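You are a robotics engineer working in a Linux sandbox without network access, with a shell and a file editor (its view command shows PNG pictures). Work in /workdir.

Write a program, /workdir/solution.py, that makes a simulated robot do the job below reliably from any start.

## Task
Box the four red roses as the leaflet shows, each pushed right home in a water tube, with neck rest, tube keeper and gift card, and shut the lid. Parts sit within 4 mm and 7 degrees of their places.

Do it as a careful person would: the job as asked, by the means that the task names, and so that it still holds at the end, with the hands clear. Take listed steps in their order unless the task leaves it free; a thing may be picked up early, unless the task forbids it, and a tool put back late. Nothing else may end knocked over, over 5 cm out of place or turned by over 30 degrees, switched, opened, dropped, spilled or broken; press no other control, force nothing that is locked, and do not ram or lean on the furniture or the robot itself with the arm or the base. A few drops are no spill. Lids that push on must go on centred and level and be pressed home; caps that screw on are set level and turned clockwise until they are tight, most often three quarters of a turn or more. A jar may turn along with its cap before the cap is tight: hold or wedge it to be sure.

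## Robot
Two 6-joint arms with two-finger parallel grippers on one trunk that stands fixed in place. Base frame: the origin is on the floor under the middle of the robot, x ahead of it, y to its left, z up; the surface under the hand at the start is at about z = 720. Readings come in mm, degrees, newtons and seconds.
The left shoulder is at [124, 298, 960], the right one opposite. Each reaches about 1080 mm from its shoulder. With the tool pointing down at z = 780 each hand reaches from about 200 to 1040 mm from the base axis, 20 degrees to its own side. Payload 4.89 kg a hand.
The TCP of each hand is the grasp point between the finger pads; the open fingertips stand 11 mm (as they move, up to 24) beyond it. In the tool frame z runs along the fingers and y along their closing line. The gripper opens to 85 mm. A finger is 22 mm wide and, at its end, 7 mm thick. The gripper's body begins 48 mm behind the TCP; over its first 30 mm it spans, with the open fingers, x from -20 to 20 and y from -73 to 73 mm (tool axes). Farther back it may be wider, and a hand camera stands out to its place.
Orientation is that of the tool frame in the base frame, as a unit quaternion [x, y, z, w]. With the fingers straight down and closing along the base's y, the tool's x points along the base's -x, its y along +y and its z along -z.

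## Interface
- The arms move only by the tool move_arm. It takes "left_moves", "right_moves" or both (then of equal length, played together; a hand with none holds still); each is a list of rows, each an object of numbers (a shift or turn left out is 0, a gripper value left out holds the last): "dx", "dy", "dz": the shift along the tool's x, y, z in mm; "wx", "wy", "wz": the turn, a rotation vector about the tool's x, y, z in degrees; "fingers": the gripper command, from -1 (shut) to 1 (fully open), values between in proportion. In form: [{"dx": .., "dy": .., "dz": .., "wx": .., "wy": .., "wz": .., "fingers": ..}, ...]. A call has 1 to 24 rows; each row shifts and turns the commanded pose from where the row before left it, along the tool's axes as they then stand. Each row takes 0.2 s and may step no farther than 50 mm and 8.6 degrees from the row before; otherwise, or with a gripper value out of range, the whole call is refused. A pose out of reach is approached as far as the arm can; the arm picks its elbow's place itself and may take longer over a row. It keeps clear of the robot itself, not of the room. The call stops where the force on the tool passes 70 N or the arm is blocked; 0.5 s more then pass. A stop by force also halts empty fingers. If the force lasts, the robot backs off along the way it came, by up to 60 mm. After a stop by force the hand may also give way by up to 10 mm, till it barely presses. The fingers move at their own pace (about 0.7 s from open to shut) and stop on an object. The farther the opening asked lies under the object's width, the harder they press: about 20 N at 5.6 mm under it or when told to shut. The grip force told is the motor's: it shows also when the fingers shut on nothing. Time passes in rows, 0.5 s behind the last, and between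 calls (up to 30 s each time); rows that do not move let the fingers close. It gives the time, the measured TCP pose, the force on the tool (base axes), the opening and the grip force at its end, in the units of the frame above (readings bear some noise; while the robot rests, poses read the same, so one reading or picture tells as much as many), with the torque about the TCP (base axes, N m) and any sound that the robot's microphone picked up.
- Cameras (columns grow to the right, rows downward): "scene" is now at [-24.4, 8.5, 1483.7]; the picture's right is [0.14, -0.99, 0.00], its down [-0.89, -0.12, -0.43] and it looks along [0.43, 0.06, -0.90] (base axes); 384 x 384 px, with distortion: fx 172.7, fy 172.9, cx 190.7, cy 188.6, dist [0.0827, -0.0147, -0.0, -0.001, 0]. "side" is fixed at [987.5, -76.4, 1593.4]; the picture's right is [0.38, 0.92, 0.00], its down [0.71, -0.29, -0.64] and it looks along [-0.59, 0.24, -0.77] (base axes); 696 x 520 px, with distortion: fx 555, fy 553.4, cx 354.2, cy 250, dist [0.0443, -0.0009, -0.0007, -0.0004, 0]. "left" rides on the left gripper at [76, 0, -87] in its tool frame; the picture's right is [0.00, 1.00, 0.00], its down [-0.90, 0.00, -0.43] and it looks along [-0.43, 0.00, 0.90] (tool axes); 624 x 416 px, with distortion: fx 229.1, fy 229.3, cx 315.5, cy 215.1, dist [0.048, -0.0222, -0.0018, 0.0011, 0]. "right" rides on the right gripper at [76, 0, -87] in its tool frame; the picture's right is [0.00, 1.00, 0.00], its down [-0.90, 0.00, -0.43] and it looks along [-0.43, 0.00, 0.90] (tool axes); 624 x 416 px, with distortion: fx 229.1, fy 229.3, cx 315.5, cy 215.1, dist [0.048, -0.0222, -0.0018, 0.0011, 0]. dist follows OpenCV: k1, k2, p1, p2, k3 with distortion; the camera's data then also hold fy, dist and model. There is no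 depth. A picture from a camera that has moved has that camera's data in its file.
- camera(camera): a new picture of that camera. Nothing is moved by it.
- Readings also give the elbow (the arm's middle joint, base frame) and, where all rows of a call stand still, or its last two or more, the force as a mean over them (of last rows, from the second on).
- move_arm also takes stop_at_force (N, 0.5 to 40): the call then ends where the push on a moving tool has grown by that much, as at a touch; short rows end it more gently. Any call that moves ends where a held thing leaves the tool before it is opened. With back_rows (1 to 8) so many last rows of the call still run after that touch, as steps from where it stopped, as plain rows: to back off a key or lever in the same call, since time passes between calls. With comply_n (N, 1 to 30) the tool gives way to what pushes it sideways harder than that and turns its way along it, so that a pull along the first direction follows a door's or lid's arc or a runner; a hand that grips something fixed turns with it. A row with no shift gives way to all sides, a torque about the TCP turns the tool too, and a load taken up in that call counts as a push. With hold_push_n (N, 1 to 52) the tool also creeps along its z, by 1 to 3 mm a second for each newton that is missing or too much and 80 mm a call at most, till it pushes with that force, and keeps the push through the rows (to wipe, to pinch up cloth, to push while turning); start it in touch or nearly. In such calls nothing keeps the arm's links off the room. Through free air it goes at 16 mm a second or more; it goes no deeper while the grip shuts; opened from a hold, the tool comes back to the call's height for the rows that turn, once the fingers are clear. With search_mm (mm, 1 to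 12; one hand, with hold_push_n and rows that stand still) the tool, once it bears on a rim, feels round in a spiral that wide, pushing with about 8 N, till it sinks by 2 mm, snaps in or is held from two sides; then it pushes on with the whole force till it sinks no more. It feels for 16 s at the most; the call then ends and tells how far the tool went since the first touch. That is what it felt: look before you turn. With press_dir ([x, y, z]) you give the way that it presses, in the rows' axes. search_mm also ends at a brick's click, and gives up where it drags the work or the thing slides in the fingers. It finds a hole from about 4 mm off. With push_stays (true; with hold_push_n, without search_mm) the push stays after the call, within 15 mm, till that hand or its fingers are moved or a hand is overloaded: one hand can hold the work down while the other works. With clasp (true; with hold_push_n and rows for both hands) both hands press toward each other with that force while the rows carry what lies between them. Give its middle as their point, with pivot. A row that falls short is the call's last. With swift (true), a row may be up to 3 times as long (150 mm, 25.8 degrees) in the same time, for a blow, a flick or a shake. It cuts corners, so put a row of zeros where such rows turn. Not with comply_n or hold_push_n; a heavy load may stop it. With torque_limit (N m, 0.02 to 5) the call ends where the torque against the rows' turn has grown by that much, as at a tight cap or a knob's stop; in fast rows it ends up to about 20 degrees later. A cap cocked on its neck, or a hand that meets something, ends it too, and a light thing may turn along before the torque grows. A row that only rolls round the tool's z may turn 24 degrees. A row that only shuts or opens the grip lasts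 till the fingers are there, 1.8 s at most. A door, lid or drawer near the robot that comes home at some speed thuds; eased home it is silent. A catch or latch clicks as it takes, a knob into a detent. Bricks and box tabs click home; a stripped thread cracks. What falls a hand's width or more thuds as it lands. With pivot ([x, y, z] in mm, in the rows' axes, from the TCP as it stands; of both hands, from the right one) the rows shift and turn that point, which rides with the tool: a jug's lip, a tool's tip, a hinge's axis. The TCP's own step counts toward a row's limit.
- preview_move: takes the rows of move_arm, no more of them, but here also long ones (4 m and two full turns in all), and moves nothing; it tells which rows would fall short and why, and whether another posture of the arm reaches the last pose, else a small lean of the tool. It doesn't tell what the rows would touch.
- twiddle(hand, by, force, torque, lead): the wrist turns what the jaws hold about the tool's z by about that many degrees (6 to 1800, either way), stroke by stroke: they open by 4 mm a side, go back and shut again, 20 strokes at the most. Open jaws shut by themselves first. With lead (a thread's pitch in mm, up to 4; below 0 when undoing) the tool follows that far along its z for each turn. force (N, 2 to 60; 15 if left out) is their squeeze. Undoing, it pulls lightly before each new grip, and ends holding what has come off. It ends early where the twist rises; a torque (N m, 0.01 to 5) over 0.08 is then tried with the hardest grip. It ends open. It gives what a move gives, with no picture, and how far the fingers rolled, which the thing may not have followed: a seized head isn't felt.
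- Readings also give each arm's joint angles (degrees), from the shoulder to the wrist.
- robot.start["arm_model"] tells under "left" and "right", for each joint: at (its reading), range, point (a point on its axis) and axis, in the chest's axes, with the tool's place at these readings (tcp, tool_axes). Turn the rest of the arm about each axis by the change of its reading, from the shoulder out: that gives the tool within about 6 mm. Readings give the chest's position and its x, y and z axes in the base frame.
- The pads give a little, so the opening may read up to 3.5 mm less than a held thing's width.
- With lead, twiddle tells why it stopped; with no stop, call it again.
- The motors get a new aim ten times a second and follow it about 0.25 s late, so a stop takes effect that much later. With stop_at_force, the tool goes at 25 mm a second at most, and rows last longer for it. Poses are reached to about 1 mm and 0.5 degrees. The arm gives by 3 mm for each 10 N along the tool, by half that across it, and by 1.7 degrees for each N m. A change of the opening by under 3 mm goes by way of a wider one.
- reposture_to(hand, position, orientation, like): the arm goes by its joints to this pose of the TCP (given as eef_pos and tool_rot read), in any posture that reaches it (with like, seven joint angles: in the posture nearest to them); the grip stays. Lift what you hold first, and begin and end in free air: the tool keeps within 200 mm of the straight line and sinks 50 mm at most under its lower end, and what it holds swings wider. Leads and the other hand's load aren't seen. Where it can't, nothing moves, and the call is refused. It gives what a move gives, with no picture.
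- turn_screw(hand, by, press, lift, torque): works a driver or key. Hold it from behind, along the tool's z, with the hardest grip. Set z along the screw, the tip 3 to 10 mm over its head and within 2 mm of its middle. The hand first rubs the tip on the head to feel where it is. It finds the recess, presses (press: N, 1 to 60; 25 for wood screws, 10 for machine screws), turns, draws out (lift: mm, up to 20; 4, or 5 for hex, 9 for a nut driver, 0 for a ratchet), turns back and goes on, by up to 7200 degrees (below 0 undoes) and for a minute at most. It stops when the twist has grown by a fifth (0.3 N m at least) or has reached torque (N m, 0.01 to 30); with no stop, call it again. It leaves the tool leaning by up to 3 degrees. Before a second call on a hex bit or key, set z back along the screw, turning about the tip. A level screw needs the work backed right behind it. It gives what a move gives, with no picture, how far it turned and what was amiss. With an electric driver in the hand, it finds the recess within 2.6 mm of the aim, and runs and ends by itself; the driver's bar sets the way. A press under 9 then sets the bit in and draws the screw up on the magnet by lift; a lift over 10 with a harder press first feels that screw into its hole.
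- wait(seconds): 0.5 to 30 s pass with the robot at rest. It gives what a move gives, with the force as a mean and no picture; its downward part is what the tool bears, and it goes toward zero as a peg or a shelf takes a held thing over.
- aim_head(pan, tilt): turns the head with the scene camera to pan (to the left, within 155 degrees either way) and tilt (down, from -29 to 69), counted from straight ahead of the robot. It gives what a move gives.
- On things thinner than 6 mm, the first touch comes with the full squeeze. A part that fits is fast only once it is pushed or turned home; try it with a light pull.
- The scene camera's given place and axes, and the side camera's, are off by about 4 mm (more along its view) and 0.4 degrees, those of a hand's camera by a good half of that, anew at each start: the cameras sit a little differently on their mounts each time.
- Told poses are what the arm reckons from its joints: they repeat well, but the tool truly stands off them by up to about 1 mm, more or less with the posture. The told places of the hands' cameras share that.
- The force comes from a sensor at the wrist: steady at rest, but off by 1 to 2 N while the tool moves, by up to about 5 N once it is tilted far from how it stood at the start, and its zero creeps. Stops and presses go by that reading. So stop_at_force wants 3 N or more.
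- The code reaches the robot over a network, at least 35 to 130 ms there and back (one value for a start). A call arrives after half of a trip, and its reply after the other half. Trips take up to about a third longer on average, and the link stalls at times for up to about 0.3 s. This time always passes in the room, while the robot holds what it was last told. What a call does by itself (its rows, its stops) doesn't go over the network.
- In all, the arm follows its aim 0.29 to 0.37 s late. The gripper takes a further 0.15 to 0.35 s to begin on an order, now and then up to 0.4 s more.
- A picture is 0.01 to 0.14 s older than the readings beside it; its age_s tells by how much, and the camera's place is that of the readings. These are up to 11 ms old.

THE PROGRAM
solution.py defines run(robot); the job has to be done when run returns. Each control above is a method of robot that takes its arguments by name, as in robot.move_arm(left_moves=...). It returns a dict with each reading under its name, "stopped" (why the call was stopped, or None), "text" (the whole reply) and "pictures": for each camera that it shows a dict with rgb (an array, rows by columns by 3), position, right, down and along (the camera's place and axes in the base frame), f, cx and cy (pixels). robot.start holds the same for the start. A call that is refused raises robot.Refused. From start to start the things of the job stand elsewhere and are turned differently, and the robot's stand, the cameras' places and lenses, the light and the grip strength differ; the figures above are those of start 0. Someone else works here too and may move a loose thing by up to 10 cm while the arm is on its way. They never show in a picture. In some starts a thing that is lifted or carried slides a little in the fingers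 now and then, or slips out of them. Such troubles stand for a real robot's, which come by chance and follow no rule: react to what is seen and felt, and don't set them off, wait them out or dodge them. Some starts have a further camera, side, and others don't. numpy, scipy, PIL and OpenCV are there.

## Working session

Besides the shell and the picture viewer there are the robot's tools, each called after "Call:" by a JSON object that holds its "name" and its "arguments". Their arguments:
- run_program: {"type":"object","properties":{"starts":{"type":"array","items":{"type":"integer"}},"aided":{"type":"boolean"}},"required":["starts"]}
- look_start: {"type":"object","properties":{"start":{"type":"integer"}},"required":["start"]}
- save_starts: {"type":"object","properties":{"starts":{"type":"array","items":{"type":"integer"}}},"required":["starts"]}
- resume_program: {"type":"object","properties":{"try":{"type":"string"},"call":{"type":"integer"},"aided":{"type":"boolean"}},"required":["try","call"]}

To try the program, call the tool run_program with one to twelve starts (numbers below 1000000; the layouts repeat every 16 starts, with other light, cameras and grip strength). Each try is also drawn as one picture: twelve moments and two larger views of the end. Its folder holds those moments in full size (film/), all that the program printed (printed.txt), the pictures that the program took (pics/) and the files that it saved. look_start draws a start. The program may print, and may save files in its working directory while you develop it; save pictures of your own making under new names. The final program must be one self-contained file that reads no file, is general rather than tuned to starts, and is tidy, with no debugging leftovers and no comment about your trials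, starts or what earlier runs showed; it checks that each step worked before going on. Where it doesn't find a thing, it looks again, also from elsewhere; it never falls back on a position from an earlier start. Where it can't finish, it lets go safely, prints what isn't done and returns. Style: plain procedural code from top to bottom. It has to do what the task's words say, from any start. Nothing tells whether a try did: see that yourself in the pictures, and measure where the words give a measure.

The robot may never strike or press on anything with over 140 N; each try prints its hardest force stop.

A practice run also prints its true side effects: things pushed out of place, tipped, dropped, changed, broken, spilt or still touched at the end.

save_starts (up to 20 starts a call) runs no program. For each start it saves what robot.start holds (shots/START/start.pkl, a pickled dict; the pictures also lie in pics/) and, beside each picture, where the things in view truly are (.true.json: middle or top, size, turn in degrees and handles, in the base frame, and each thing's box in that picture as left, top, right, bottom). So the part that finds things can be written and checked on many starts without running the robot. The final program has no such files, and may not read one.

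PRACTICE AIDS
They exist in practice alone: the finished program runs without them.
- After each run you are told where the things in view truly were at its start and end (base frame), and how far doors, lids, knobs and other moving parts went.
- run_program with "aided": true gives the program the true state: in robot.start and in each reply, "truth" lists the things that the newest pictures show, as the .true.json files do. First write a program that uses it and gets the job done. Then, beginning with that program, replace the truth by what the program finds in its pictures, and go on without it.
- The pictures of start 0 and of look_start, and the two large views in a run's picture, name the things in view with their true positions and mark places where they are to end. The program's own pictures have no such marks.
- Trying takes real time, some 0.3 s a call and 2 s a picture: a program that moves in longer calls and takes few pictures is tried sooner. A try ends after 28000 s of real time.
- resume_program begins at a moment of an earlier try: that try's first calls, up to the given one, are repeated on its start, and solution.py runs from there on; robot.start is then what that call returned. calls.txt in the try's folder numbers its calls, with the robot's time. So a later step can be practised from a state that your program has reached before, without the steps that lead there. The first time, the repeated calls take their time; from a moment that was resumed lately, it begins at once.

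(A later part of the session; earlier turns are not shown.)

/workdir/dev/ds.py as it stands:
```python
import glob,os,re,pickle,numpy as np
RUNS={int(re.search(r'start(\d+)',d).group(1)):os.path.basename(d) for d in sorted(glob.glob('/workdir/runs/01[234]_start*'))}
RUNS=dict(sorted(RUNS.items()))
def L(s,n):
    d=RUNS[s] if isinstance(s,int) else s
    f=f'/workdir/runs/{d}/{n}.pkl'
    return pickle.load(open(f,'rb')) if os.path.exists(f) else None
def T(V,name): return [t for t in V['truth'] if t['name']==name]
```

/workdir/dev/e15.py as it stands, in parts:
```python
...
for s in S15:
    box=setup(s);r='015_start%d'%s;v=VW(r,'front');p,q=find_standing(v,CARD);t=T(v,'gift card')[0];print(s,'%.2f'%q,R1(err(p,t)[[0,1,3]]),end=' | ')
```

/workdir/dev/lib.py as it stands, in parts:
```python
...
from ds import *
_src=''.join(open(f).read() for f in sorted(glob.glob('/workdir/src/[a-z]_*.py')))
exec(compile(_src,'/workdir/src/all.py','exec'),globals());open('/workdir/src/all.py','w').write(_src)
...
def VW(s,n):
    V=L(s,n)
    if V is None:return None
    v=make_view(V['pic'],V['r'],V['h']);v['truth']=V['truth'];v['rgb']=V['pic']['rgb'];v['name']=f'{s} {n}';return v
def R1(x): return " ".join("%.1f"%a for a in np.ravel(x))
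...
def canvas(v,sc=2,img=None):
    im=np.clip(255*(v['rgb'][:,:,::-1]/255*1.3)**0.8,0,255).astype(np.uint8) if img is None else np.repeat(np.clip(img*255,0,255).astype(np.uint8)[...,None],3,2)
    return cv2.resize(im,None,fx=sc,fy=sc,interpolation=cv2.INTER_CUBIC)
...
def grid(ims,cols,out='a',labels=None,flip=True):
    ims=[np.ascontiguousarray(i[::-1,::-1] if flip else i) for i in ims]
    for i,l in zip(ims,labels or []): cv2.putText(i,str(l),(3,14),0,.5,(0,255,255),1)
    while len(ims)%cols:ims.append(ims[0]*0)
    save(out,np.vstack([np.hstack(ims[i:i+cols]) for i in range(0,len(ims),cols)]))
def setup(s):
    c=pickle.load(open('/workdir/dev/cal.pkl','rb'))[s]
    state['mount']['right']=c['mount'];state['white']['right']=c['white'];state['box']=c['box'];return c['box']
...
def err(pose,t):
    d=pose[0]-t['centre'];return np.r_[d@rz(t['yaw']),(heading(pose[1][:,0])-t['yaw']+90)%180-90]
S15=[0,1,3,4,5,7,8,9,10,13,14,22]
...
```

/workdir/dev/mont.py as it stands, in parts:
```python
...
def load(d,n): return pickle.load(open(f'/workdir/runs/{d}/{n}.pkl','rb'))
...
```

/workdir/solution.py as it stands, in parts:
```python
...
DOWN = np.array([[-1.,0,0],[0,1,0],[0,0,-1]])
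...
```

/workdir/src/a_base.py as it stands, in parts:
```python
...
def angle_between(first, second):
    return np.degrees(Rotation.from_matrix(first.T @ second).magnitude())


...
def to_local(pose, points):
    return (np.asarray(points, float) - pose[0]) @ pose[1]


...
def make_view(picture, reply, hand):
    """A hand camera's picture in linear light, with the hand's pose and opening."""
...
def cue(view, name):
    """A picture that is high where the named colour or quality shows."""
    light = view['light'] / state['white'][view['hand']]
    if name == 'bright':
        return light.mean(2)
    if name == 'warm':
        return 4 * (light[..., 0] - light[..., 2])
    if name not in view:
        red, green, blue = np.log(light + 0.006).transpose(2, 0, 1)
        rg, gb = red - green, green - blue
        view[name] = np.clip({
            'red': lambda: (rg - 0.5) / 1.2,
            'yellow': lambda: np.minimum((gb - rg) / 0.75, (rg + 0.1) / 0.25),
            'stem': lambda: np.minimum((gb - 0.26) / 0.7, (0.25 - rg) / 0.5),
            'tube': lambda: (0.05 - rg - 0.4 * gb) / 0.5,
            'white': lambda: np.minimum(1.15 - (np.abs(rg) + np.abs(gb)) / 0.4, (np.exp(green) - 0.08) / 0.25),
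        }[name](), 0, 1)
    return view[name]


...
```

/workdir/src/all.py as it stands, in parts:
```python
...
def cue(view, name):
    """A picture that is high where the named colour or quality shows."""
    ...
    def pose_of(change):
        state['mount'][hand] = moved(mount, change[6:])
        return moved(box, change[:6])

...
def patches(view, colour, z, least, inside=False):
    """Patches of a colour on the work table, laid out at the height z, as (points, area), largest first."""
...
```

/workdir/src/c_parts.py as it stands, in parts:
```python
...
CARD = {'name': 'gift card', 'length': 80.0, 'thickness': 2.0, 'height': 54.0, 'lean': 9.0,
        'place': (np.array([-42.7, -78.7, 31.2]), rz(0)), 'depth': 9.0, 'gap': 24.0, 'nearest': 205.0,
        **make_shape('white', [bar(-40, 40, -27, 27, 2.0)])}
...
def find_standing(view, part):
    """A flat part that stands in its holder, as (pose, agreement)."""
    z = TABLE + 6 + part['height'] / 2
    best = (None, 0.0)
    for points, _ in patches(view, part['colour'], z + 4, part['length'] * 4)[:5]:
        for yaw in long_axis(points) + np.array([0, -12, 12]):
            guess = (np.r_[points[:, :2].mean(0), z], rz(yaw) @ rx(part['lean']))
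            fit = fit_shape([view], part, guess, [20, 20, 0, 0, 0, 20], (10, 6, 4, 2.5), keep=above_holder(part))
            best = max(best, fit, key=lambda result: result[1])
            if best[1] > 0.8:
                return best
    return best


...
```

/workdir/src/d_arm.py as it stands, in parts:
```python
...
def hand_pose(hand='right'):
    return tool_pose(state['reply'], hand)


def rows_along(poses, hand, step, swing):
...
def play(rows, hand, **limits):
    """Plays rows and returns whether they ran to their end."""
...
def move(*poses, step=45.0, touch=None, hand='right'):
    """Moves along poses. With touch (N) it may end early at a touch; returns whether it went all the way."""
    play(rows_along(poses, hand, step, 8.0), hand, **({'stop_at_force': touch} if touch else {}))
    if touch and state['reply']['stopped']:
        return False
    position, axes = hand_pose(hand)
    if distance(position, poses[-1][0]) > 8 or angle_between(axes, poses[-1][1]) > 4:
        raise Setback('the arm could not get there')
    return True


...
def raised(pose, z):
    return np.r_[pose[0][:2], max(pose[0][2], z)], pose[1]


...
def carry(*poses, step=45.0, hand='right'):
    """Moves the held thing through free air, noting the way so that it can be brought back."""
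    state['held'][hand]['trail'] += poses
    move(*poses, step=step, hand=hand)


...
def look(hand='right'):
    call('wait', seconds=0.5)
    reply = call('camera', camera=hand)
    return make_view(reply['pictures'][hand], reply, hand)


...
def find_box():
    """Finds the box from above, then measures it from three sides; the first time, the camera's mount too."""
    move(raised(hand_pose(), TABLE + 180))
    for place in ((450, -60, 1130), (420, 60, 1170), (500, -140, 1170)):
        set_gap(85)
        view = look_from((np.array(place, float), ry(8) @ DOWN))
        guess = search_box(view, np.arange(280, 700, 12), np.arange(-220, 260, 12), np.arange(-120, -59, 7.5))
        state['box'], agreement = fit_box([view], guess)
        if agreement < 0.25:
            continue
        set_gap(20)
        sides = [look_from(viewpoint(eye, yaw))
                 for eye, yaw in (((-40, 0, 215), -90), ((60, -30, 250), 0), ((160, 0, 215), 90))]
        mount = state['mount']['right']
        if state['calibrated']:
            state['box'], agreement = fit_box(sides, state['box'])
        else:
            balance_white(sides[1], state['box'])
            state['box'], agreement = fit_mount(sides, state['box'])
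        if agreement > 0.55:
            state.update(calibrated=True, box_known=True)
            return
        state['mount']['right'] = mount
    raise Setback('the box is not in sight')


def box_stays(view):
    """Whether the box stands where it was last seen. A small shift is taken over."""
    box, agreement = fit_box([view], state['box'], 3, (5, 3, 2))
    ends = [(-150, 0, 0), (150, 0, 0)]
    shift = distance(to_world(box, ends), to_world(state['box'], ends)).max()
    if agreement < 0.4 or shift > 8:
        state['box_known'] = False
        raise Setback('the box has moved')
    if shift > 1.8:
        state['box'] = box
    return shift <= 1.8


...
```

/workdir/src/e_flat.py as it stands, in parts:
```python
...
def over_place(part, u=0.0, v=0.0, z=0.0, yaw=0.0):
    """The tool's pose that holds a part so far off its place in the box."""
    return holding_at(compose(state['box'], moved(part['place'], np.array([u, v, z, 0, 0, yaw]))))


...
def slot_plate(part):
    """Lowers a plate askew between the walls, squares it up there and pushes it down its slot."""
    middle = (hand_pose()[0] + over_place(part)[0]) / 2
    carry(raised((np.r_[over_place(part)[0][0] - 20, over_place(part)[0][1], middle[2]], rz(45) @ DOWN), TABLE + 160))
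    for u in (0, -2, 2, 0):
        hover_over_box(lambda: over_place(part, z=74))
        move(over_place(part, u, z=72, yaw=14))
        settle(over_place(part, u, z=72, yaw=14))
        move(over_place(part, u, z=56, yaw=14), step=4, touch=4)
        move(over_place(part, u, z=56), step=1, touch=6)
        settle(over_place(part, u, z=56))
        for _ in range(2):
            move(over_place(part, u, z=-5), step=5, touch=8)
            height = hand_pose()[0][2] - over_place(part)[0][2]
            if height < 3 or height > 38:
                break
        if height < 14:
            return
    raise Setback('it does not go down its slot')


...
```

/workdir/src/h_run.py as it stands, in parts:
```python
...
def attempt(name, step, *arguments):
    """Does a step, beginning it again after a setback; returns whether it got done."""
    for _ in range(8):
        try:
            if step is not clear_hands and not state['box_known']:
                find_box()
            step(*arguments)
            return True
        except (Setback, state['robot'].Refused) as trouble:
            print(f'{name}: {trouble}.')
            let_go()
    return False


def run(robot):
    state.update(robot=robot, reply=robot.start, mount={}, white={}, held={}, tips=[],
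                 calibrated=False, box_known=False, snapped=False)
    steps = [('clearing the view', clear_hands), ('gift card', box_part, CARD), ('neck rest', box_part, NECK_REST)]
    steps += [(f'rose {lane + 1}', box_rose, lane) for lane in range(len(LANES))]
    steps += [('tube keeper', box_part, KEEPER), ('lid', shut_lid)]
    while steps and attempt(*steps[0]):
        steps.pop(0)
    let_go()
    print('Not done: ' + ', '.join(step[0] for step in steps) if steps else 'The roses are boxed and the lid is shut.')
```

```bash
cd /workdir; python - <<'EOF'
def sub(f,a,b):
    f='/workdir/src/'+f;s=open(f).read();assert s.count(a)==1,(f,a,s.count(a));open(f,'w').write(s.replace(a,b))
sub('d_arm.py',"play(rows_along(poses, hand, step, 8.0), hand,","play(rows_along(poses, hand, step, min(step, 8.0)), hand,")
sub('e_flat.py',"move(over_place(part, u, z=56), step=1, touch=6)","move(over_place(part, u, z=56), step=4, touch=6)")
sub('d_arm.py',"state.update(calibrated=True, box_known=True)","state.update(calibrated=True, box_moved=False)")
sub('d_arm.py',"state['box_known'] = False","state['box_moved'] = True")
sub('h_run.py',"if step is not clear_hands and not state['box_known']:","if state['box_moved']:")
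sub('h_run.py',"box_known=False","box_moved=False")
sub('h_run.py',"""    steps = [('clearing the view', clear_hands), ('gift card', box_part, CARD), ('neck rest', box_part, NECK_REST)]
""","""    steps = [('clearing the view', clear_hands), ('finding the box', find_box),
             ('gift card', box_part, CARD), ('neck rest', box_part, NECK_REST)]
""")
sub('e_flat.py',"""    middle = (hand_pose()[0] + over_place(part)[0]) / 2
    carry(raised((np.r_[over_place(part)[0][0] - 20, over_place(part)[0][1], middle[2]], rz(45) @ DOWN), TABLE + 160))
""","""    carry(raised(over_place(part, v=-20, yaw=45), TABLE + 160))
""")
EOF
cat > dev/wrap.py <<'EOF'


# ================================================================ DEV ONLY
import sys as _sys, pickle as _pk, time as _time, builtins as _b, traceback as _tb
_OUT = open('out.txt', 'w'); _N = [0]; _LOG = []
def _log(*a):
    _OUT.write('%6.1f ' % state['reply']['clock'] + ' '.join(str(x) for x in a) + '\n'); _OUT.flush()
def print(*a):
    _log('>>>', *a); _b.print('%.0f' % state['reply']['clock'], *a)
def _who(n=2):
    names = [f.name for f in _tb.extract_stack()[:-n]]
    names = names[names.index('attempt') + 1:] if 'attempt' in names else names[-3:]
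    return '/'.join(x for x in names if x[0] not in '_<' and x not in ('look_from', 'look_around', 'fit_shape', 'travel', 'carry', 'box_part', 'box_rose'))
def _r(x): return ' '.join('%.1f' % a for a in np.ravel(x))
def _bx(p): return _r(to_local(state['box'], p)) if 'box' in state else _r(p)
_look, _fit, _move, _call, _attempt, _grip = look, fit_edges, move, call, attempt, grip
def look(hand='right'):
    v = _look(hand); r = state['reply']; _N[0] += 1
    pic = dict(r['pictures'][hand]); pic['rgb'] = cv2.imencode('.png', pic['rgb'])[1]
    _pk.dump(dict(pic=pic, truth=r.get('truth'), h=hand, r={k: x for k, x in r.items() if k not in ('pictures', 'truth')},
                  state={k: x for k, x in state.items() if k not in ('robot', 'reply')}), open('v%03d.pkl' % _N[0], 'wb'))
    _log('LOOK', _N[0], _who(), 'call', len(_LOG)); return v
def fit_edges(edges_of, pose_of, slack, reaches):
    p0 = pose_of(np.zeros(len(slack))); p, q = _fit(edges_of, pose_of, slack, reaches)
    _log('  fit', _who().split('/', 1)[-1], 'q=%.2f' % q, 'd', _r(to_local(p0, p[0])), 'a %.1f' % angle_between(p0[1], p[1]), '@', _r(p[0])); return p, q
def move(*poses, **kw):
    try:
        ok = _move(*poses, **kw)
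    except Setback:
        _log('  MOVE FAILED', _who(), _r(poses[-1][0]), 'at', _r(hand_pose(kw.get('hand', 'right'))[0]), state['reply']['stopped'], [l for l in state['reply']['text'].split('\n') if 'reach' in l]); raise
    if not ok: _log('  touch', _who(), 'left', _r(poses[-1][0] - hand_pose(kw.get('hand', 'right'))[0]), '' if 'as much as' in state['reply']['stopped'] else state['reply']['stopped'])
    return ok
def call(control, **kw):
    r = _call(control, **kw)
    _LOG.append((control, r['clock'], _who(), hand_pose(), r['right_finger_gap'], r.get('truth'), r['stopped']))
    for l in r['text'].split('\n'):
        if 'heard' in l: _log('  ', l, _who())
    return r
def attempt(name, *a):
    _log('=====', name); return _attempt(name, *a)
for _n in ('held_cut_end', 'lying_cut_end', 'tube_offset'):
    def _w(*a, _f=globals()[_n], _n=_n):
        x = _f(*a); _log('  ', _n, _r(x)); return x
    globals()[_n] = _w
_run = run
def run(robot):
    try: _run(robot)
    except Exception: _OUT.write(_tb.format_exc()); _OUT.flush(); raise
    finally: _pk.dump(_LOG, open('log.pkl', 'wb'))
EOF
cat > mk.sh <<'EOF'
#!/bin/sh
cd /workdir
cat src/[a-z]_*.py > solution.py
[ "$1" = final ] || cat dev/wrap.py $1 >> solution.py
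python -m py_compile solution.py && (python -m pyflakes solution.py 2>/dev/null; wc -l solution.py)
EOF
chmod +x mk.sh; ./mk.sh
```

```text
1259 solution.py
```

Call:
{"name": "run_program", "arguments": {"starts": [2,0], "aided": true}}

```text
start 2: the program crashed; ended at 11 s after 7 calls; force stops 0; side effects: none; picture: runs/016_start2/film.png
truly, at the start (base frame, mm): long rose box middle [528.0, 11.0, 752.0], turned -88.0 degrees; neck rest middle [324.0, 166.0, 745.0], turned -101.0 degrees; tube keeper middle [359.0, 159.0, 753.0], turned -101.0 degrees; gift card middle [318.0, -49.0, 753.0], turned -96.0 degrees; water tube middle [443.0, 270.0, 766.0], turned -98.0 degrees; water tube middle [488.0, 264.0, 766.0], turned -98.0 degrees; water tube middle [534.0, 257.0, 766.0], turned -98.0 degrees; water tube middle [580.0, 251.0, 766.0], turned -98.0 degrees; long red rose middle [482.0, -214.0, 733.0], turned 0.0 degrees; short red rose middle [447.0, -257.0, 734.0], turned 0.0 degrees; long red rose middle [482.0, -300.0, 733.0], turned 0.0 degrees; short red rose middle [446.0, -343.0, 734.0], turned 0.0 degrees; tube rack middle [511.0, 260.0, 738.0], turned -98.0 degrees; rose box lid middle [646.0, 15.0, 863.0], turned to 112.0 degrees (shut 0.0, open 112.0); rose box leaflet middle [793.0, -121.0, 853.0], turned -92.0 degrees; slotted block middle [341.0, 163.0, 729.0], turned -101.0 degrees
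truly, at the end (base frame, mm): long rose box middle [528.0, 11.0, 752.0], turned -88.0 degrees; neck rest middle [324.0, 166.0, 745.0], turned -101.0 degrees; tube keeper middle [359.0, 159.0, 753.0], turned -101.0 degrees; gift card middle [318.0, -49.0, 753.0], turned -96.0 degrees; water tube middle [443.0, 270.0, 766.0], turned -98.0 degrees; water tube middle [488.0, 264.0, 766.0], turned -98.0 degrees; water tube middle [534.0, 257.0, 766.0], turned -98.0 degrees; water tube middle [580.0, 251.0, 766.0], turned -98.0 degrees; long red rose middle [482.0, -214.0, 733.0], turned 0.0 degrees; short red rose middle [447.0, -257.0, 734.0], turned 0.0 degrees; long red rose middle [482.0, -300.0, 733.0], turned 0.0 degrees; short red rose middle [446.0, -343.0, 734.0], turned 0.0 degrees; rose box lid middle [646.0, 15.0, 863.0], turned to 112.0 degrees (shut 0.0, open 112.0); card holder middle [321.0, -50.0, 728.0], turned -96.0 degrees
truly, parts that move: rose box lid turns from 0 (shut) to 112 (open) degrees: 112 at the start, 112 to 112 on the way, 112 at the end
Traceback (most recent call last):
  File "solution.py", line 1257, in run
    try: _run(robot)
         ~~~~^^^^^^^
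  File "solution.py", line 1207, in run
    while steps and attempt(*steps[0]):
                    ~~~~~~~^^^^^^^^^^^
  File "solution.py", line 1250, in attempt
    _log('=====', name); return _attempt(name, *a)
                                ~~~~~~~~^^^^^^^^^^
  File "solution.py", line 1192, in attempt
    step(*arguments)
    ~~~~^^^^^^^^^^^^
  File "solution.py", line 721, in find_box
    view = look_from((np.array(place, float), ry(8) @ DOWN))
  File "solution.py", line 703, in look_from
    return look()
  File "solution.py", line 1228, in look
    v = _look(hand); r = state['reply']; _N[0] += 1
  File "solution.py", line 691, in look
    reply = call('camera', camera=hand)
  File "solution.py", line 1245, in call
    _LOG.append((control, r['clock'], _who(), hand_pose(), r['right_finger_gap'], r.get('truth'), r['stopped']))
                          ~^^^^^^^^^
KeyError: 'clock'

start 0: the program crashed; ended at 11 s after 7 calls; force stops 0; side effects: none; picture: runs/016_start0/film.png
truly, at the start (base frame, mm): long rose box middle [368.0, 111.0, 752.0], turned -91.0 degrees; neck rest middle [187.0, 182.0, 745.0], turned -99.0 degrees; tube keeper middle [222.0, 177.0, 753.0], turned -99.0 degrees; gift card middle [182.0, 23.0, 753.0], turned -81.0 degrees; water tube middle [264.0, 358.0, 766.0], turned -83.0 degrees; water tube middle [310.0, 363.0, 766.0], turned -83.0 degrees; water tube middle [356.0, 368.0, 766.0], turned -83.0 degrees; water tube middle [401.0, 373.0, 766.0], turned -83.0 degrees; long red rose middle [332.0, -114.0, 733.0], turned 0.0 degrees; short red rose middle [297.0, -157.0, 734.0], turned 0.0 degrees; long red rose middle [332.0, -200.0, 733.0], turned 0.0 degrees; short red rose middle [297.0, -243.0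, 734.0], turned 0.0 degrees; rose box leaflet middle [638.0, 80.0, 853.0], turned -95.0 degrees; rose box lid middle [486.0, 109.0, 863.0], turned to 112.0 degrees (shut 0.0, open 112.0); tube rack middle [333.0, 366.0, 738.0], turned -83.0 degrees
truly, at the end (base frame, mm): long rose box middle [368.0, 111.0, 752.0], turned -91.0 degrees; neck rest middle [187.0, 182.0, 745.0], turned -99.0 degrees; tube keeper middle [222.0, 177.0, 753.0], turned -99.0 degrees; gift card middle [182.0, 23.0, 753.0], turned -81.0 degrees; water tube middle [264.0, 358.0, 766.0], turned -83.0 degrees; water tube middle [310.0, 363.0, 766.0], turned -83.0 degrees; water tube middle [356.0, 368.0, 766.0], turned -83.0 degrees; water tube middle [401.0, 373.0, 766.0], turned -83.0 degrees; long red rose middle [332.0, -114.0, 733.0], turned 0.0 degrees; short red rose middle [297.0, -157.0, 734.0], turned 0.0 degrees; long red rose middle [332.0, -200.0, 733.0], turned 0.0 degrees; short red rose middle [297.0, -243.0, 734.0], turned 0.0 degrees; rose box lid middle [486.0, 109.0, 863.0], turned to 112.0 degrees (shut 0.0, open 112.0); rose box leaflet middle [638.0, 80.0, 853.0], turned -95.0 degrees
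truly, parts that move: rose box lid turns from 0 (shut) to 112 (open) degrees: 112 at the start, 112 to 112 on the way, 112 at the end
Traceback (most recent call last):
  File "solution.py", line 1257, in run
    try: _run(robot)
         ~~~~^^^^^^^
  File "solution.py", line 1207, in run
    while steps and attempt(*steps[0]):
                    ~~~~~~~^^^^^^^^^^^
  File "solution.py", line 1250, in attempt
    _log('=====', name); return _attempt(name, *a)
                                ~~~~~~~~^^^^^^^^^^
  File "solution.py", line 1192, in attempt
    step(*arguments)
    ~~~~^^^^^^^^^^^^
  File "solution.py", line 721, in find_box
    view = look_from((np.array(place, float), ry(8) @ DOWN))
  File "solution.py", line 703, in look_from
    return look()
  File "solution.py", line 1228, in look
    v = _look(hand); r = state['reply']; _N[0] += 1
  File "solution.py", line 691, in look
    reply = call('camera', camera=hand)
  File "solution.py", line 1245, in call
    _LOG.append((control, r['clock'], _who(), hand_pose(), r['right_finger_gap'], r.get('truth'), r['stopped']))
                          ~^^^^^^^^^
KeyError: 'clock'
```

```bash
cd /workdir; cat > dev/ed.py <<'EOF'
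def sub(f,a,b):
    f='/workdir/src/'+f if '/' not in f else '/workdir/'+f
    s=open(f).read();assert s.count(a)==1,(f,a,s.count(a));open(f,'w').write(s.replace(a,b))
def between(f,a,b,new):
    f='/workdir/src/'+f;s=open(f).read();i=s.index(a);j=s.index(b,i) if b else len(s);open(f,'w').write(s[:i]+new+s[j:])
EOF
cd dev; python - <<'EOF'
from ed import *
sub('d_arm.py',"""    call('wait', seconds=0.5)
    reply = call('camera', camera=hand)
    return make_view(reply['pictures'][hand], reply, hand)""","""    reply = call('wait', seconds=0.5)
    return make_view(state['robot'].camera(camera=hand)['pictures'][hand], reply, hand)""")
sub('dev/wrap.py',"v = _look(hand); r = state['reply']; _N[0] += 1","r = call('wait', seconds=0.5); c = state['robot'].camera(camera=hand); _N[0] += 1; v = make_view(c['pictures'][hand], r, hand)\n    _LOG.append(('camera',) + _LOG[-1][1:5] + (c.get('truth'), None))")
sub('dev/wrap.py',"dict(r['pictures'][hand])","dict(c['pictures'][hand])")
sub('dev/wrap.py',"truth=r.get('truth'), h=hand","truth=c.get('truth'), h=hand")
EOF
../mk.sh
```

```text
1259 solution.py
```

Call:
{"name": "run_program", "arguments": {"starts": [2], "aided": true}}

```text
start 2: the program ran to its end; ended at 194 s after 111 calls; force stops 0; side effects: none; picture: runs/017_start2/film.png
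truly, at the start (base frame, mm): long rose box middle [528.0, 11.0, 752.0], turned -88.0 degrees; neck rest middle [324.0, 166.0, 745.0], turned -101.0 degrees; tube keeper middle [359.0, 159.0, 753.0], turned -101.0 degrees; gift card middle [318.0, -49.0, 753.0], turned -96.0 degrees; water tube middle [443.0, 270.0, 766.0], turned -98.0 degrees; water tube middle [488.0, 264.0, 766.0], turned -98.0 degrees; water tube middle [534.0, 257.0, 766.0], turned -98.0 degrees; water tube middle [580.0, 251.0, 766.0], turned -98.0 degrees; long red rose middle [482.0, -214.0, 733.0], turned 0.0 degrees; short red rose middle [447.0, -257.0, 734.0], turned 0.0 degrees; long red rose middle [482.0, -300.0, 733.0], turned 0.0 degrees; short red rose middle [446.0, -343.0, 734.0], turned 0.0 degrees; tube rack middle [511.0, 260.0, 738.0], turned -98.0 degrees; rose box lid middle [646.0, 15.0, 863.0], turned to 112.0 degrees (shut 0.0, open 112.0); rose box leaflet middle [793.0, -121.0, 853.0], turned -92.0 degrees; slotted block middle [341.0, 163.0, 729.0], turned -101.0 degrees
truly, at the end (base frame, mm): long rose box middle [528.0, 11.0, 752.0], turned -88.0 degrees; neck rest middle [324.0, 166.0, 745.0], turned -101.0 degrees; tube keeper middle [359.0, 159.0, 753.0], turned -101.0 degrees; gift card middle [318.0, -49.0, 753.0], turned -96.0 degrees; water tube middle [443.0, 270.0, 766.0], turned -98.0 degrees; water tube middle [488.0, 264.0, 766.0], turned -98.0 degrees; water tube middle [534.0, 257.0, 766.0], turned -98.0 degrees; water tube middle [580.0, 251.0, 766.0], turned -98.0 degrees; long red rose middle [482.0, -214.0, 733.0], turned 0.0 degrees; short red rose middle [447.0, -257.0, 734.0], turned 0.0 degrees; long red rose middle [482.0, -300.0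, 733.0], turned 0.0 degrees; short red rose middle [446.0, -343.0, 734.0], turned 0.0 degrees; tube rack middle [511.0, 260.0, 738.0], turned -98.0 degrees; slotted block middle [341.0, 163.0, 729.0], turned -101.0 degrees
truly, parts that move: rose box lid turns from 0 (shut) to 112 (open) degrees: 112 at the start, 112 to 112 on the way, 112 at the end
46 gift card: the arm could not get there.
70 gift card: it has moved.
93 gift card: the arm could not get there.
117 gift card: it has moved.
141 gift card: the arm could not get there.
161 gift card: the arm could not get there.
184 gift card: it has moved.
190 gift card: it is not in sight.
194 Not done: gift card, neck rest, rose 1, rose 2, rose 3, rose 4, tube keeper, lid
```

```bash
cd /workdir; head -40 runs/017_start2/out.txt | cut -c1-330
```

```text
   0.0 ===== clearing the view
   5.5 ===== finding the box
  10.5 LOOK 1 attempt/find_box call 7
  10.5   fit find_box/fit_box q=0.80 d -3.7 3.6 0.0 a 1.9 @ 523.6 11.7 720.0
  18.4 LOOK 2 attempt/find_box call 11
  23.3 LOOK 3 attempt/find_box call 14
  28.3 LOOK 4 attempt/find_box call 17
  28.3   fit find_box/fit_mount q=0.87 d 0.7 5.1 0.0 a 0.0 @ 528.7 11.2 720.0
  28.3 ===== gift card
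  36.9 LOOK 5 attempt/take_part/find_part call 22
  36.9   fit take_part/find_part/find_standing q=0.03 d -2.4 -1.6 0.2 a 1.1 @ 361.0 413.1 753.0
  36.9   fit take_part/find_part/find_standing q=0.12 d -0.9 -2.5 0.4 a 18.2 @ 362.0 412.3 753.0
  36.9   fit take_part/find_part/find_standing q=0.03 d -0.1 -0.0 0.0 a 0.0 @ 363.5 414.4 753.0
  36.9   fit take_part/find_part/find_standing q=0.19 d 7.6 -0.5 0.1 a 3.0 @ 572.8 390.8 753.0
  36.9   fit take_part/find_part/find_standing q=0.18 d 7.7 1.1 -0.2 a 9.0 @ 572.7 390.8 753.0
  36.9   fit take_part/find_part/find_standing q=0.21 d 0.3 -10.2 1.6 a 1.8 @ 577.5 400.6 753.0
  36.9   fit take_part/find_part/find_standing q=0.67 d -9.7 7.8 -1.2 a 18.1 @ 219.7 435.0 753.0
  36.9   fit take_part/find_part/find_standing q=0.12 d 25.6 -1.3 0.2 a 10.3 @ 248.2 410.8 753.0
  36.9   fit take_part/find_part/find_standing q=0.67 d -7.9 9.6 -1.5 a 6.1 @ 219.7 435.0 753.0
  36.9   fit take_part/find_part/find_standing q=0.43 d -0.2 -2.1 0.3 a 0.0 @ 626.7 12.8 753.0
  36.9   fit take_part/find_part/find_standing q=0.43 d -3.8 -3.0 0.5 a 12.0 @ 626.5 16.9 753.0
  36.9   fit take_part/find_part/find_standing q=0.44 d 7.1 -3.7 0.6 a 12.0 @ 626.9 4.9 753.0
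  36.9   fit take_part/find_part/find_standing q=0.00 d 0.0 0.0 0.0 a 0.0 @ 688.8 -87.6 753.0
  36.9   fit take_part/find_part/find_standing q=0.00 d 0.0 0.0 0.0 a 0.0 @ 688.8 -87.6 753.0
  36.9   fit take_part/find_part/find_standing q=0.00 d 0.0 0.0 0.0 a 0.0 @ 688.8 -87.6 753.0
  46.1   MOVE FAILED attempt/take_part/pinch_standing 227.7 435.0 847.0 at 285.3 354.1 908.8 None ['right hand out of reach, approached as far as the arm can: row 22 (row 22: joint 6 at its end (1 is at the shoulder); short by 9.0 mm and 6.0 degrees)']
  46.1 >>> gift card: the arm could not get there.
  56.9 LOOK 6 attempt/take_part/find_part call 31
  56.9   fit take_part/find_part/find_standing q=0.03 d 5.4 3.4 -0.5 a 2.8 @ 363.8 418.0 753.0
  56.9   fit take_part/find_part/find_standing q=0.03 d -0.5 -0.5 0.1 a 0.3 @ 357.6 414.7 753.0
  56.9   fit take_part/find_part/find_standing q=0.16 d 0.6 14.7 -2.3 a 2.2 @ 356.9 429.9 753.0
  56.9   fit take_part/find_part/find_standing q=0.25 d -3.3 4.0 -0.6 a 2.9 @ 582.9 390.4 753.0
  56.9   fit take_part/find_part/find_standing q=0.25 d -0.9 -6.7 1.1 a 8.1 @ 581.4 400.8 753.0
  56.9   fit take_part/find_part/find_standing q=0.10 d -0.1 -1.3 0.2 a 6.3 @ 579.1 395.6 753.0
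  56.9   fit take_part/find_part/find_standing q=0.66 d -10.4 7.7 -1.2 a 18.0 @ 217.9 435.7 753.0
  56.9   fit take_part/find_part/find_standing q=0.10 d 27.8 -5.4 0.9 a 9.9 @ 246.7 406.3 753.0
  56.9   fit take_part/find_part/find_standing q=0.66 d -8.6 9.7 -1.5 a 6.0 @ 217.8 435.7 753.0
  56.9   fit take_part/find_part/find_standing q=0.43 d -0.3 -2.2 0.4 a 0.1 @ 626.5 11.6 753.0
  56.9   fit take_part/find_part/find_standing q=0.43 d -7.1 -3.8 0.6 a 12.1 @ 626.3 19.0 753.0
  56.9   fit take_part/find_part/find_standing q=0.44 d 5.4 -3.4 0.5 a 11.9 @ 626.7 5.3 753.0
```

```bash
cd /workdir/dev; cat >> lib.py <<'EOF'
def V(run,n):
    d=pickle.load(open(f'/workdir/runs/{run}/v{n:03d}.pkl','rb'));d['pic']['rgb']=cv2.imdecode(d['pic']['rgb'],1)
    state.update(d['state']);state['reply']=d['r'];v=make_view(d['pic'],d['r'],d['h']);v['truth']=d['truth'];v['rgb']=d['pic']['rgb'];v['name']=f'{run} {n}';return v
def LOGS(run): return pickle.load(open(f'/workdir/runs/{run}/log.pkl','rb'))
def sheet(run,ns,cols=3,sc=1): grid([canvas(V(run,n),sc) for n in ns],cols,labels=ns)
EOF
python - <<'EOF'
from lib import *
v=V('017_start2',5);grid([canvas(v,1.4),canvas(v,1.4,cue(v,'white'))],2)
for p,a in patches(v,'white',757,320): print(R1(p.mean(0)),int(a))
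EOF
```

```text
363.6 414.5 757.0 6311
580.4 390.8 757.0 5388
226.6 424.6 757.0 4661
628.8 12.7 757.0 1987
688.8 -87.6 757.0 696
```

View /workdir/pics/a.png

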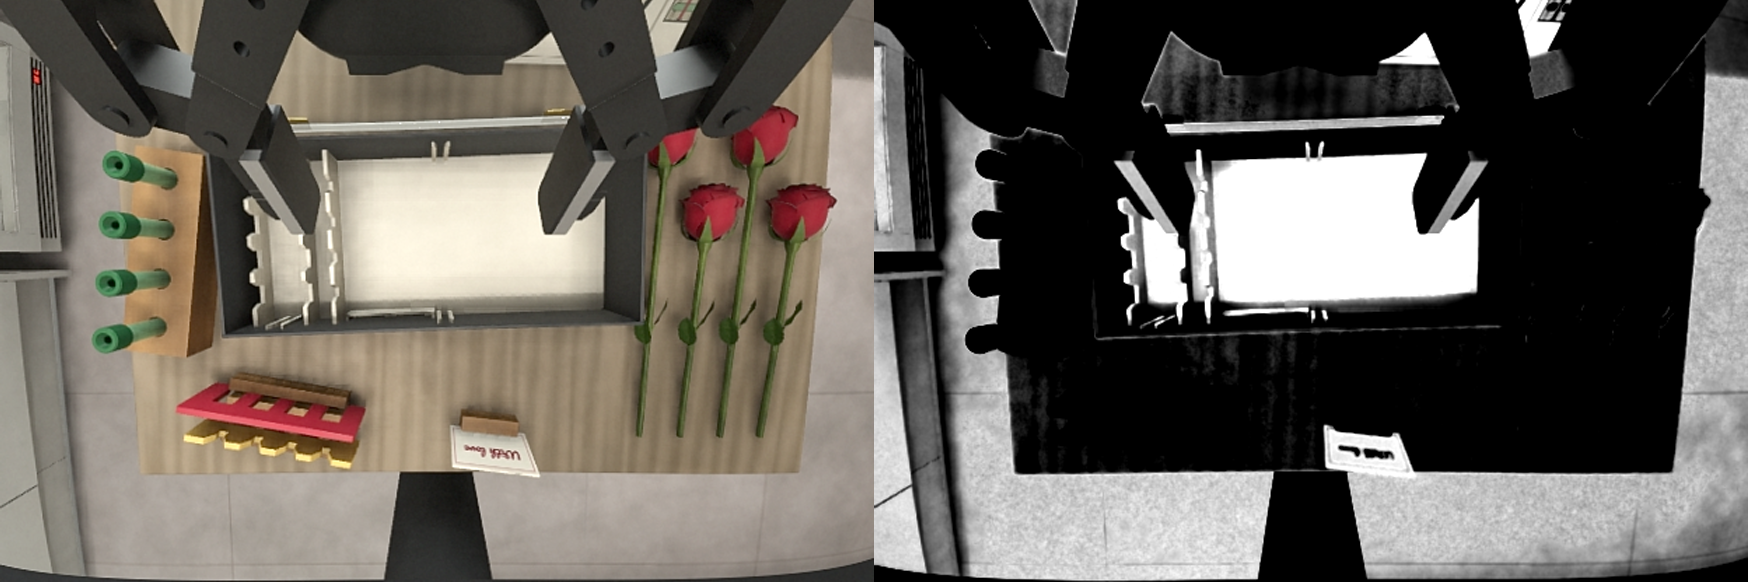

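```bash
cd /workdir/dev; python - <<'EOF'
from ed import *
sub('a_base.py',"""(np.exp(green) - 0.08) / 0.25),
""","""(np.exp(green) - 0.08) / 0.25),
            'ink': lambda: cv2.dilate(np.minimum((rg - gb - 0.05) / 0.2, cv2.morphologyEx(
                cue(view, 'white'), cv2.MORPH_CLOSE, np.ones((9, 9)))), np.ones((3, 5))),
""")
sub('c_parts.py',"patches(view, part['colour'], z + 4, part['length'] * 4)[:5]","patches(view, 'ink' if part is CARD else part['colour'], z + 4, part['length'] * 2)[:5]")
EOF
python - <<'EOF'
from lib import *
for s in S15+[-1,-2]:
    if s>=0: setup(s);v=VW('015_start%d'%s,'front')
    else: v=V('017_start2',4-s)
    t0=time.time();p,q=find_standing(v,CARD);t=T(v,'gift card')[0];print(s,'%.2f'%q,R1(err(p,t)[[0,1,3]]),[int(a) for _,a in patches(v,'ink',757,160)],'%.1fs'%(time.time()-t0),end=' | ')
EOF
sed -i "s/    _log('  fit', _who()/    if q > 0.3 or 'find_' not in _who(): _log('  fit', _who()/; s/names\[names.index('attempt') + 1:\]/names[len(names) - names[::-1].index('attempt'):]/; s/_who().split('\/', 1)\[-1\]/_who()/" wrap.py; ../mk.sh
```

```text
0 0.99 0.4 1.4 -0.1 [20522, 11991, 2972, 1121, 718] 1.6s | 1 0.88 0.6 0.3 0.3 [23729, 13789, 883] 1.3s | 3 0.89 0.5 0.5 -0.0 [15248, 5085, 466, 422, 249, 211, 162] 1.1s | 4 0.99 0.4 0.4 -0.1 [972, 782, 775] 0.7s | 5 0.99 0.2 0.7 0.5 [28522, 2032, 585, 404] 0.9s | 7 0.97 -0.6 0.8 0.1 [1766, 893, 496] 0.9s | 8 0.99 1.0 -0.9 0.4 [697] 0.2s | 9 0.92 0.8 -1.1 -0.0 [585] 0.1s | 10 0.60 -2.0 6.5 -1.8 [15109, 2736, 1838, 1385, 819, 726, 560, 298, 167, 161] 2.0s | 13 0.40 -420.4 -147.9 -68.2 [19984, 13788, 1514, 1064, 1009, 935, 570] 1.9s | 14 0.94 -0.1 -1.1 0.1 [800, 554, 454, 405, 195, 185, 178, 168] 0.6s | 22 0.51 -357.6 176.9 -82.1 [5258, 2200, 1884, 1700, 756, 562, 484, 367, 347, 326, 218, 214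, 164] 2.0s | -1 0.74 1.1 0.4 0.2 [1062, 742, 408, 231, 181] 1.9s | -2 0.85 1.2 0.1 0.1 [818, 737, 732, 621, 280, 250, 168] 1.0s | 1261 solution.py
```

Call:
{"name": "run_program", "arguments": {"starts": [2], "aided": true}}

```text
start 2: the program crashed; ended at 37 s after 23 calls; force stops 0; side effects: none; picture: runs/018_start2/film.png
truly, at the start (base frame, mm): long rose box middle [528.0, 11.0, 752.0], turned -88.0 degrees; neck rest middle [324.0, 166.0, 745.0], turned -101.0 degrees; tube keeper middle [359.0, 159.0, 753.0], turned -101.0 degrees; gift card middle [318.0, -49.0, 753.0], turned -96.0 degrees; water tube middle [443.0, 270.0, 766.0], turned -98.0 degrees; water tube middle [488.0, 264.0, 766.0], turned -98.0 degrees; water tube middle [534.0, 257.0, 766.0], turned -98.0 degrees; water tube middle [580.0, 251.0, 766.0], turned -98.0 degrees; long red rose middle [482.0, -214.0, 733.0], turned 0.0 degrees; short red rose middle [447.0, -257.0, 734.0], turned 0.0 degrees; long red rose middle [482.0, -300.0, 733.0], turned 0.0 degrees; short red rose middle [446.0, -343.0, 734.0], turned 0.0 degrees; tube rack middle [511.0, 260.0, 738.0], turned -98.0 degrees; rose box lid middle [646.0, 15.0, 863.0], turned to 112.0 degrees (shut 0.0, open 112.0); rose box leaflet middle [793.0, -121.0, 853.0], turned -92.0 degrees; slotted block middle [341.0, 163.0, 729.0], turned -101.0 degrees
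truly, at the end (base frame, mm): long rose box middle [528.0, 11.0, 752.0], turned -88.0 degrees; neck rest middle [324.0, 166.0, 745.0], turned -101.0 degrees; tube keeper middle [359.0, 159.0, 753.0], turned -101.0 degrees; gift card middle [318.0, -49.0, 753.0], turned -96.0 degrees; water tube middle [443.0, 270.0, 766.0], turned -98.0 degrees; water tube middle [488.0, 264.0, 766.0], turned -98.0 degrees; water tube middle [534.0, 257.0, 766.0], turned -98.0 degrees; water tube middle [580.0, 251.0, 766.0], turned -98.0 degrees; long red rose middle [482.0, -214.0, 733.0], turned 0.0 degrees; short red rose middle [447.0, -257.0, 734.0], turned 0.0 degrees; long red rose middle [482.0, -300.0, 733.0], turned 0.0 degrees; short red rose middle [446.0, -343.0, 734.0], turned 0.0 degrees; rose box lid middle [646.0, 15.0, 863.0], turned to 112.0 degrees (shut 0.0, open 112.0); card holder middle [321.0, -50.0, 728.0], turned -96.0 degrees; rose box leaflet middle [793.0, -121.0, 853.0], turned -92.0 degrees; tube rack middle [511.0, 260.0, 738.0], turned -98.0 degrees
truly, parts that move: rose box lid turns from 0 (shut) to 112 (open) degrees: 112 at the start, 112 to 112 on the way, 112 at the end
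Traceback (most recent call last):
  File "solution.py", line 1259, in run
    try: _run(robot)
         ~~~~^^^^^^^
  File "solution.py", line 1208, in run
    while steps and attempt(*steps[0]):
                    ~~~~~~~^^^^^^^^^^^
  File "solution.py", line 1252, in attempt
    _log('=====', name); return _attempt(name, *a)
                                ~~~~~~~~^^^^^^^^^^
  File "solution.py", line 1193, in attempt
    step(*arguments)
    ~~~~^^^^^^^^^^^^
  File "solution.py", line 890, in box_part
    take_part(part)
    ~~~~~~~~~^^^^^^
  File "solution.py", line 828, in take_part
    pose = find_part(part)
  File "solution.py", line 775, in find_part
    pose, agreement = find_standing(view, part)
                      ~~~~~~~~~~~~~^^^^^^^^^^^^
  File "solution.py", line 459, in find_standing
    best = max(best, fit, key=lambda result: result[1])
  File "solution.py", line 459, in <lambda>
    best = max(best, fit, key=lambda result: result[1])
                                             ~~~~~~^^^
TypeError: 'NoneType' object is not subscriptable
```

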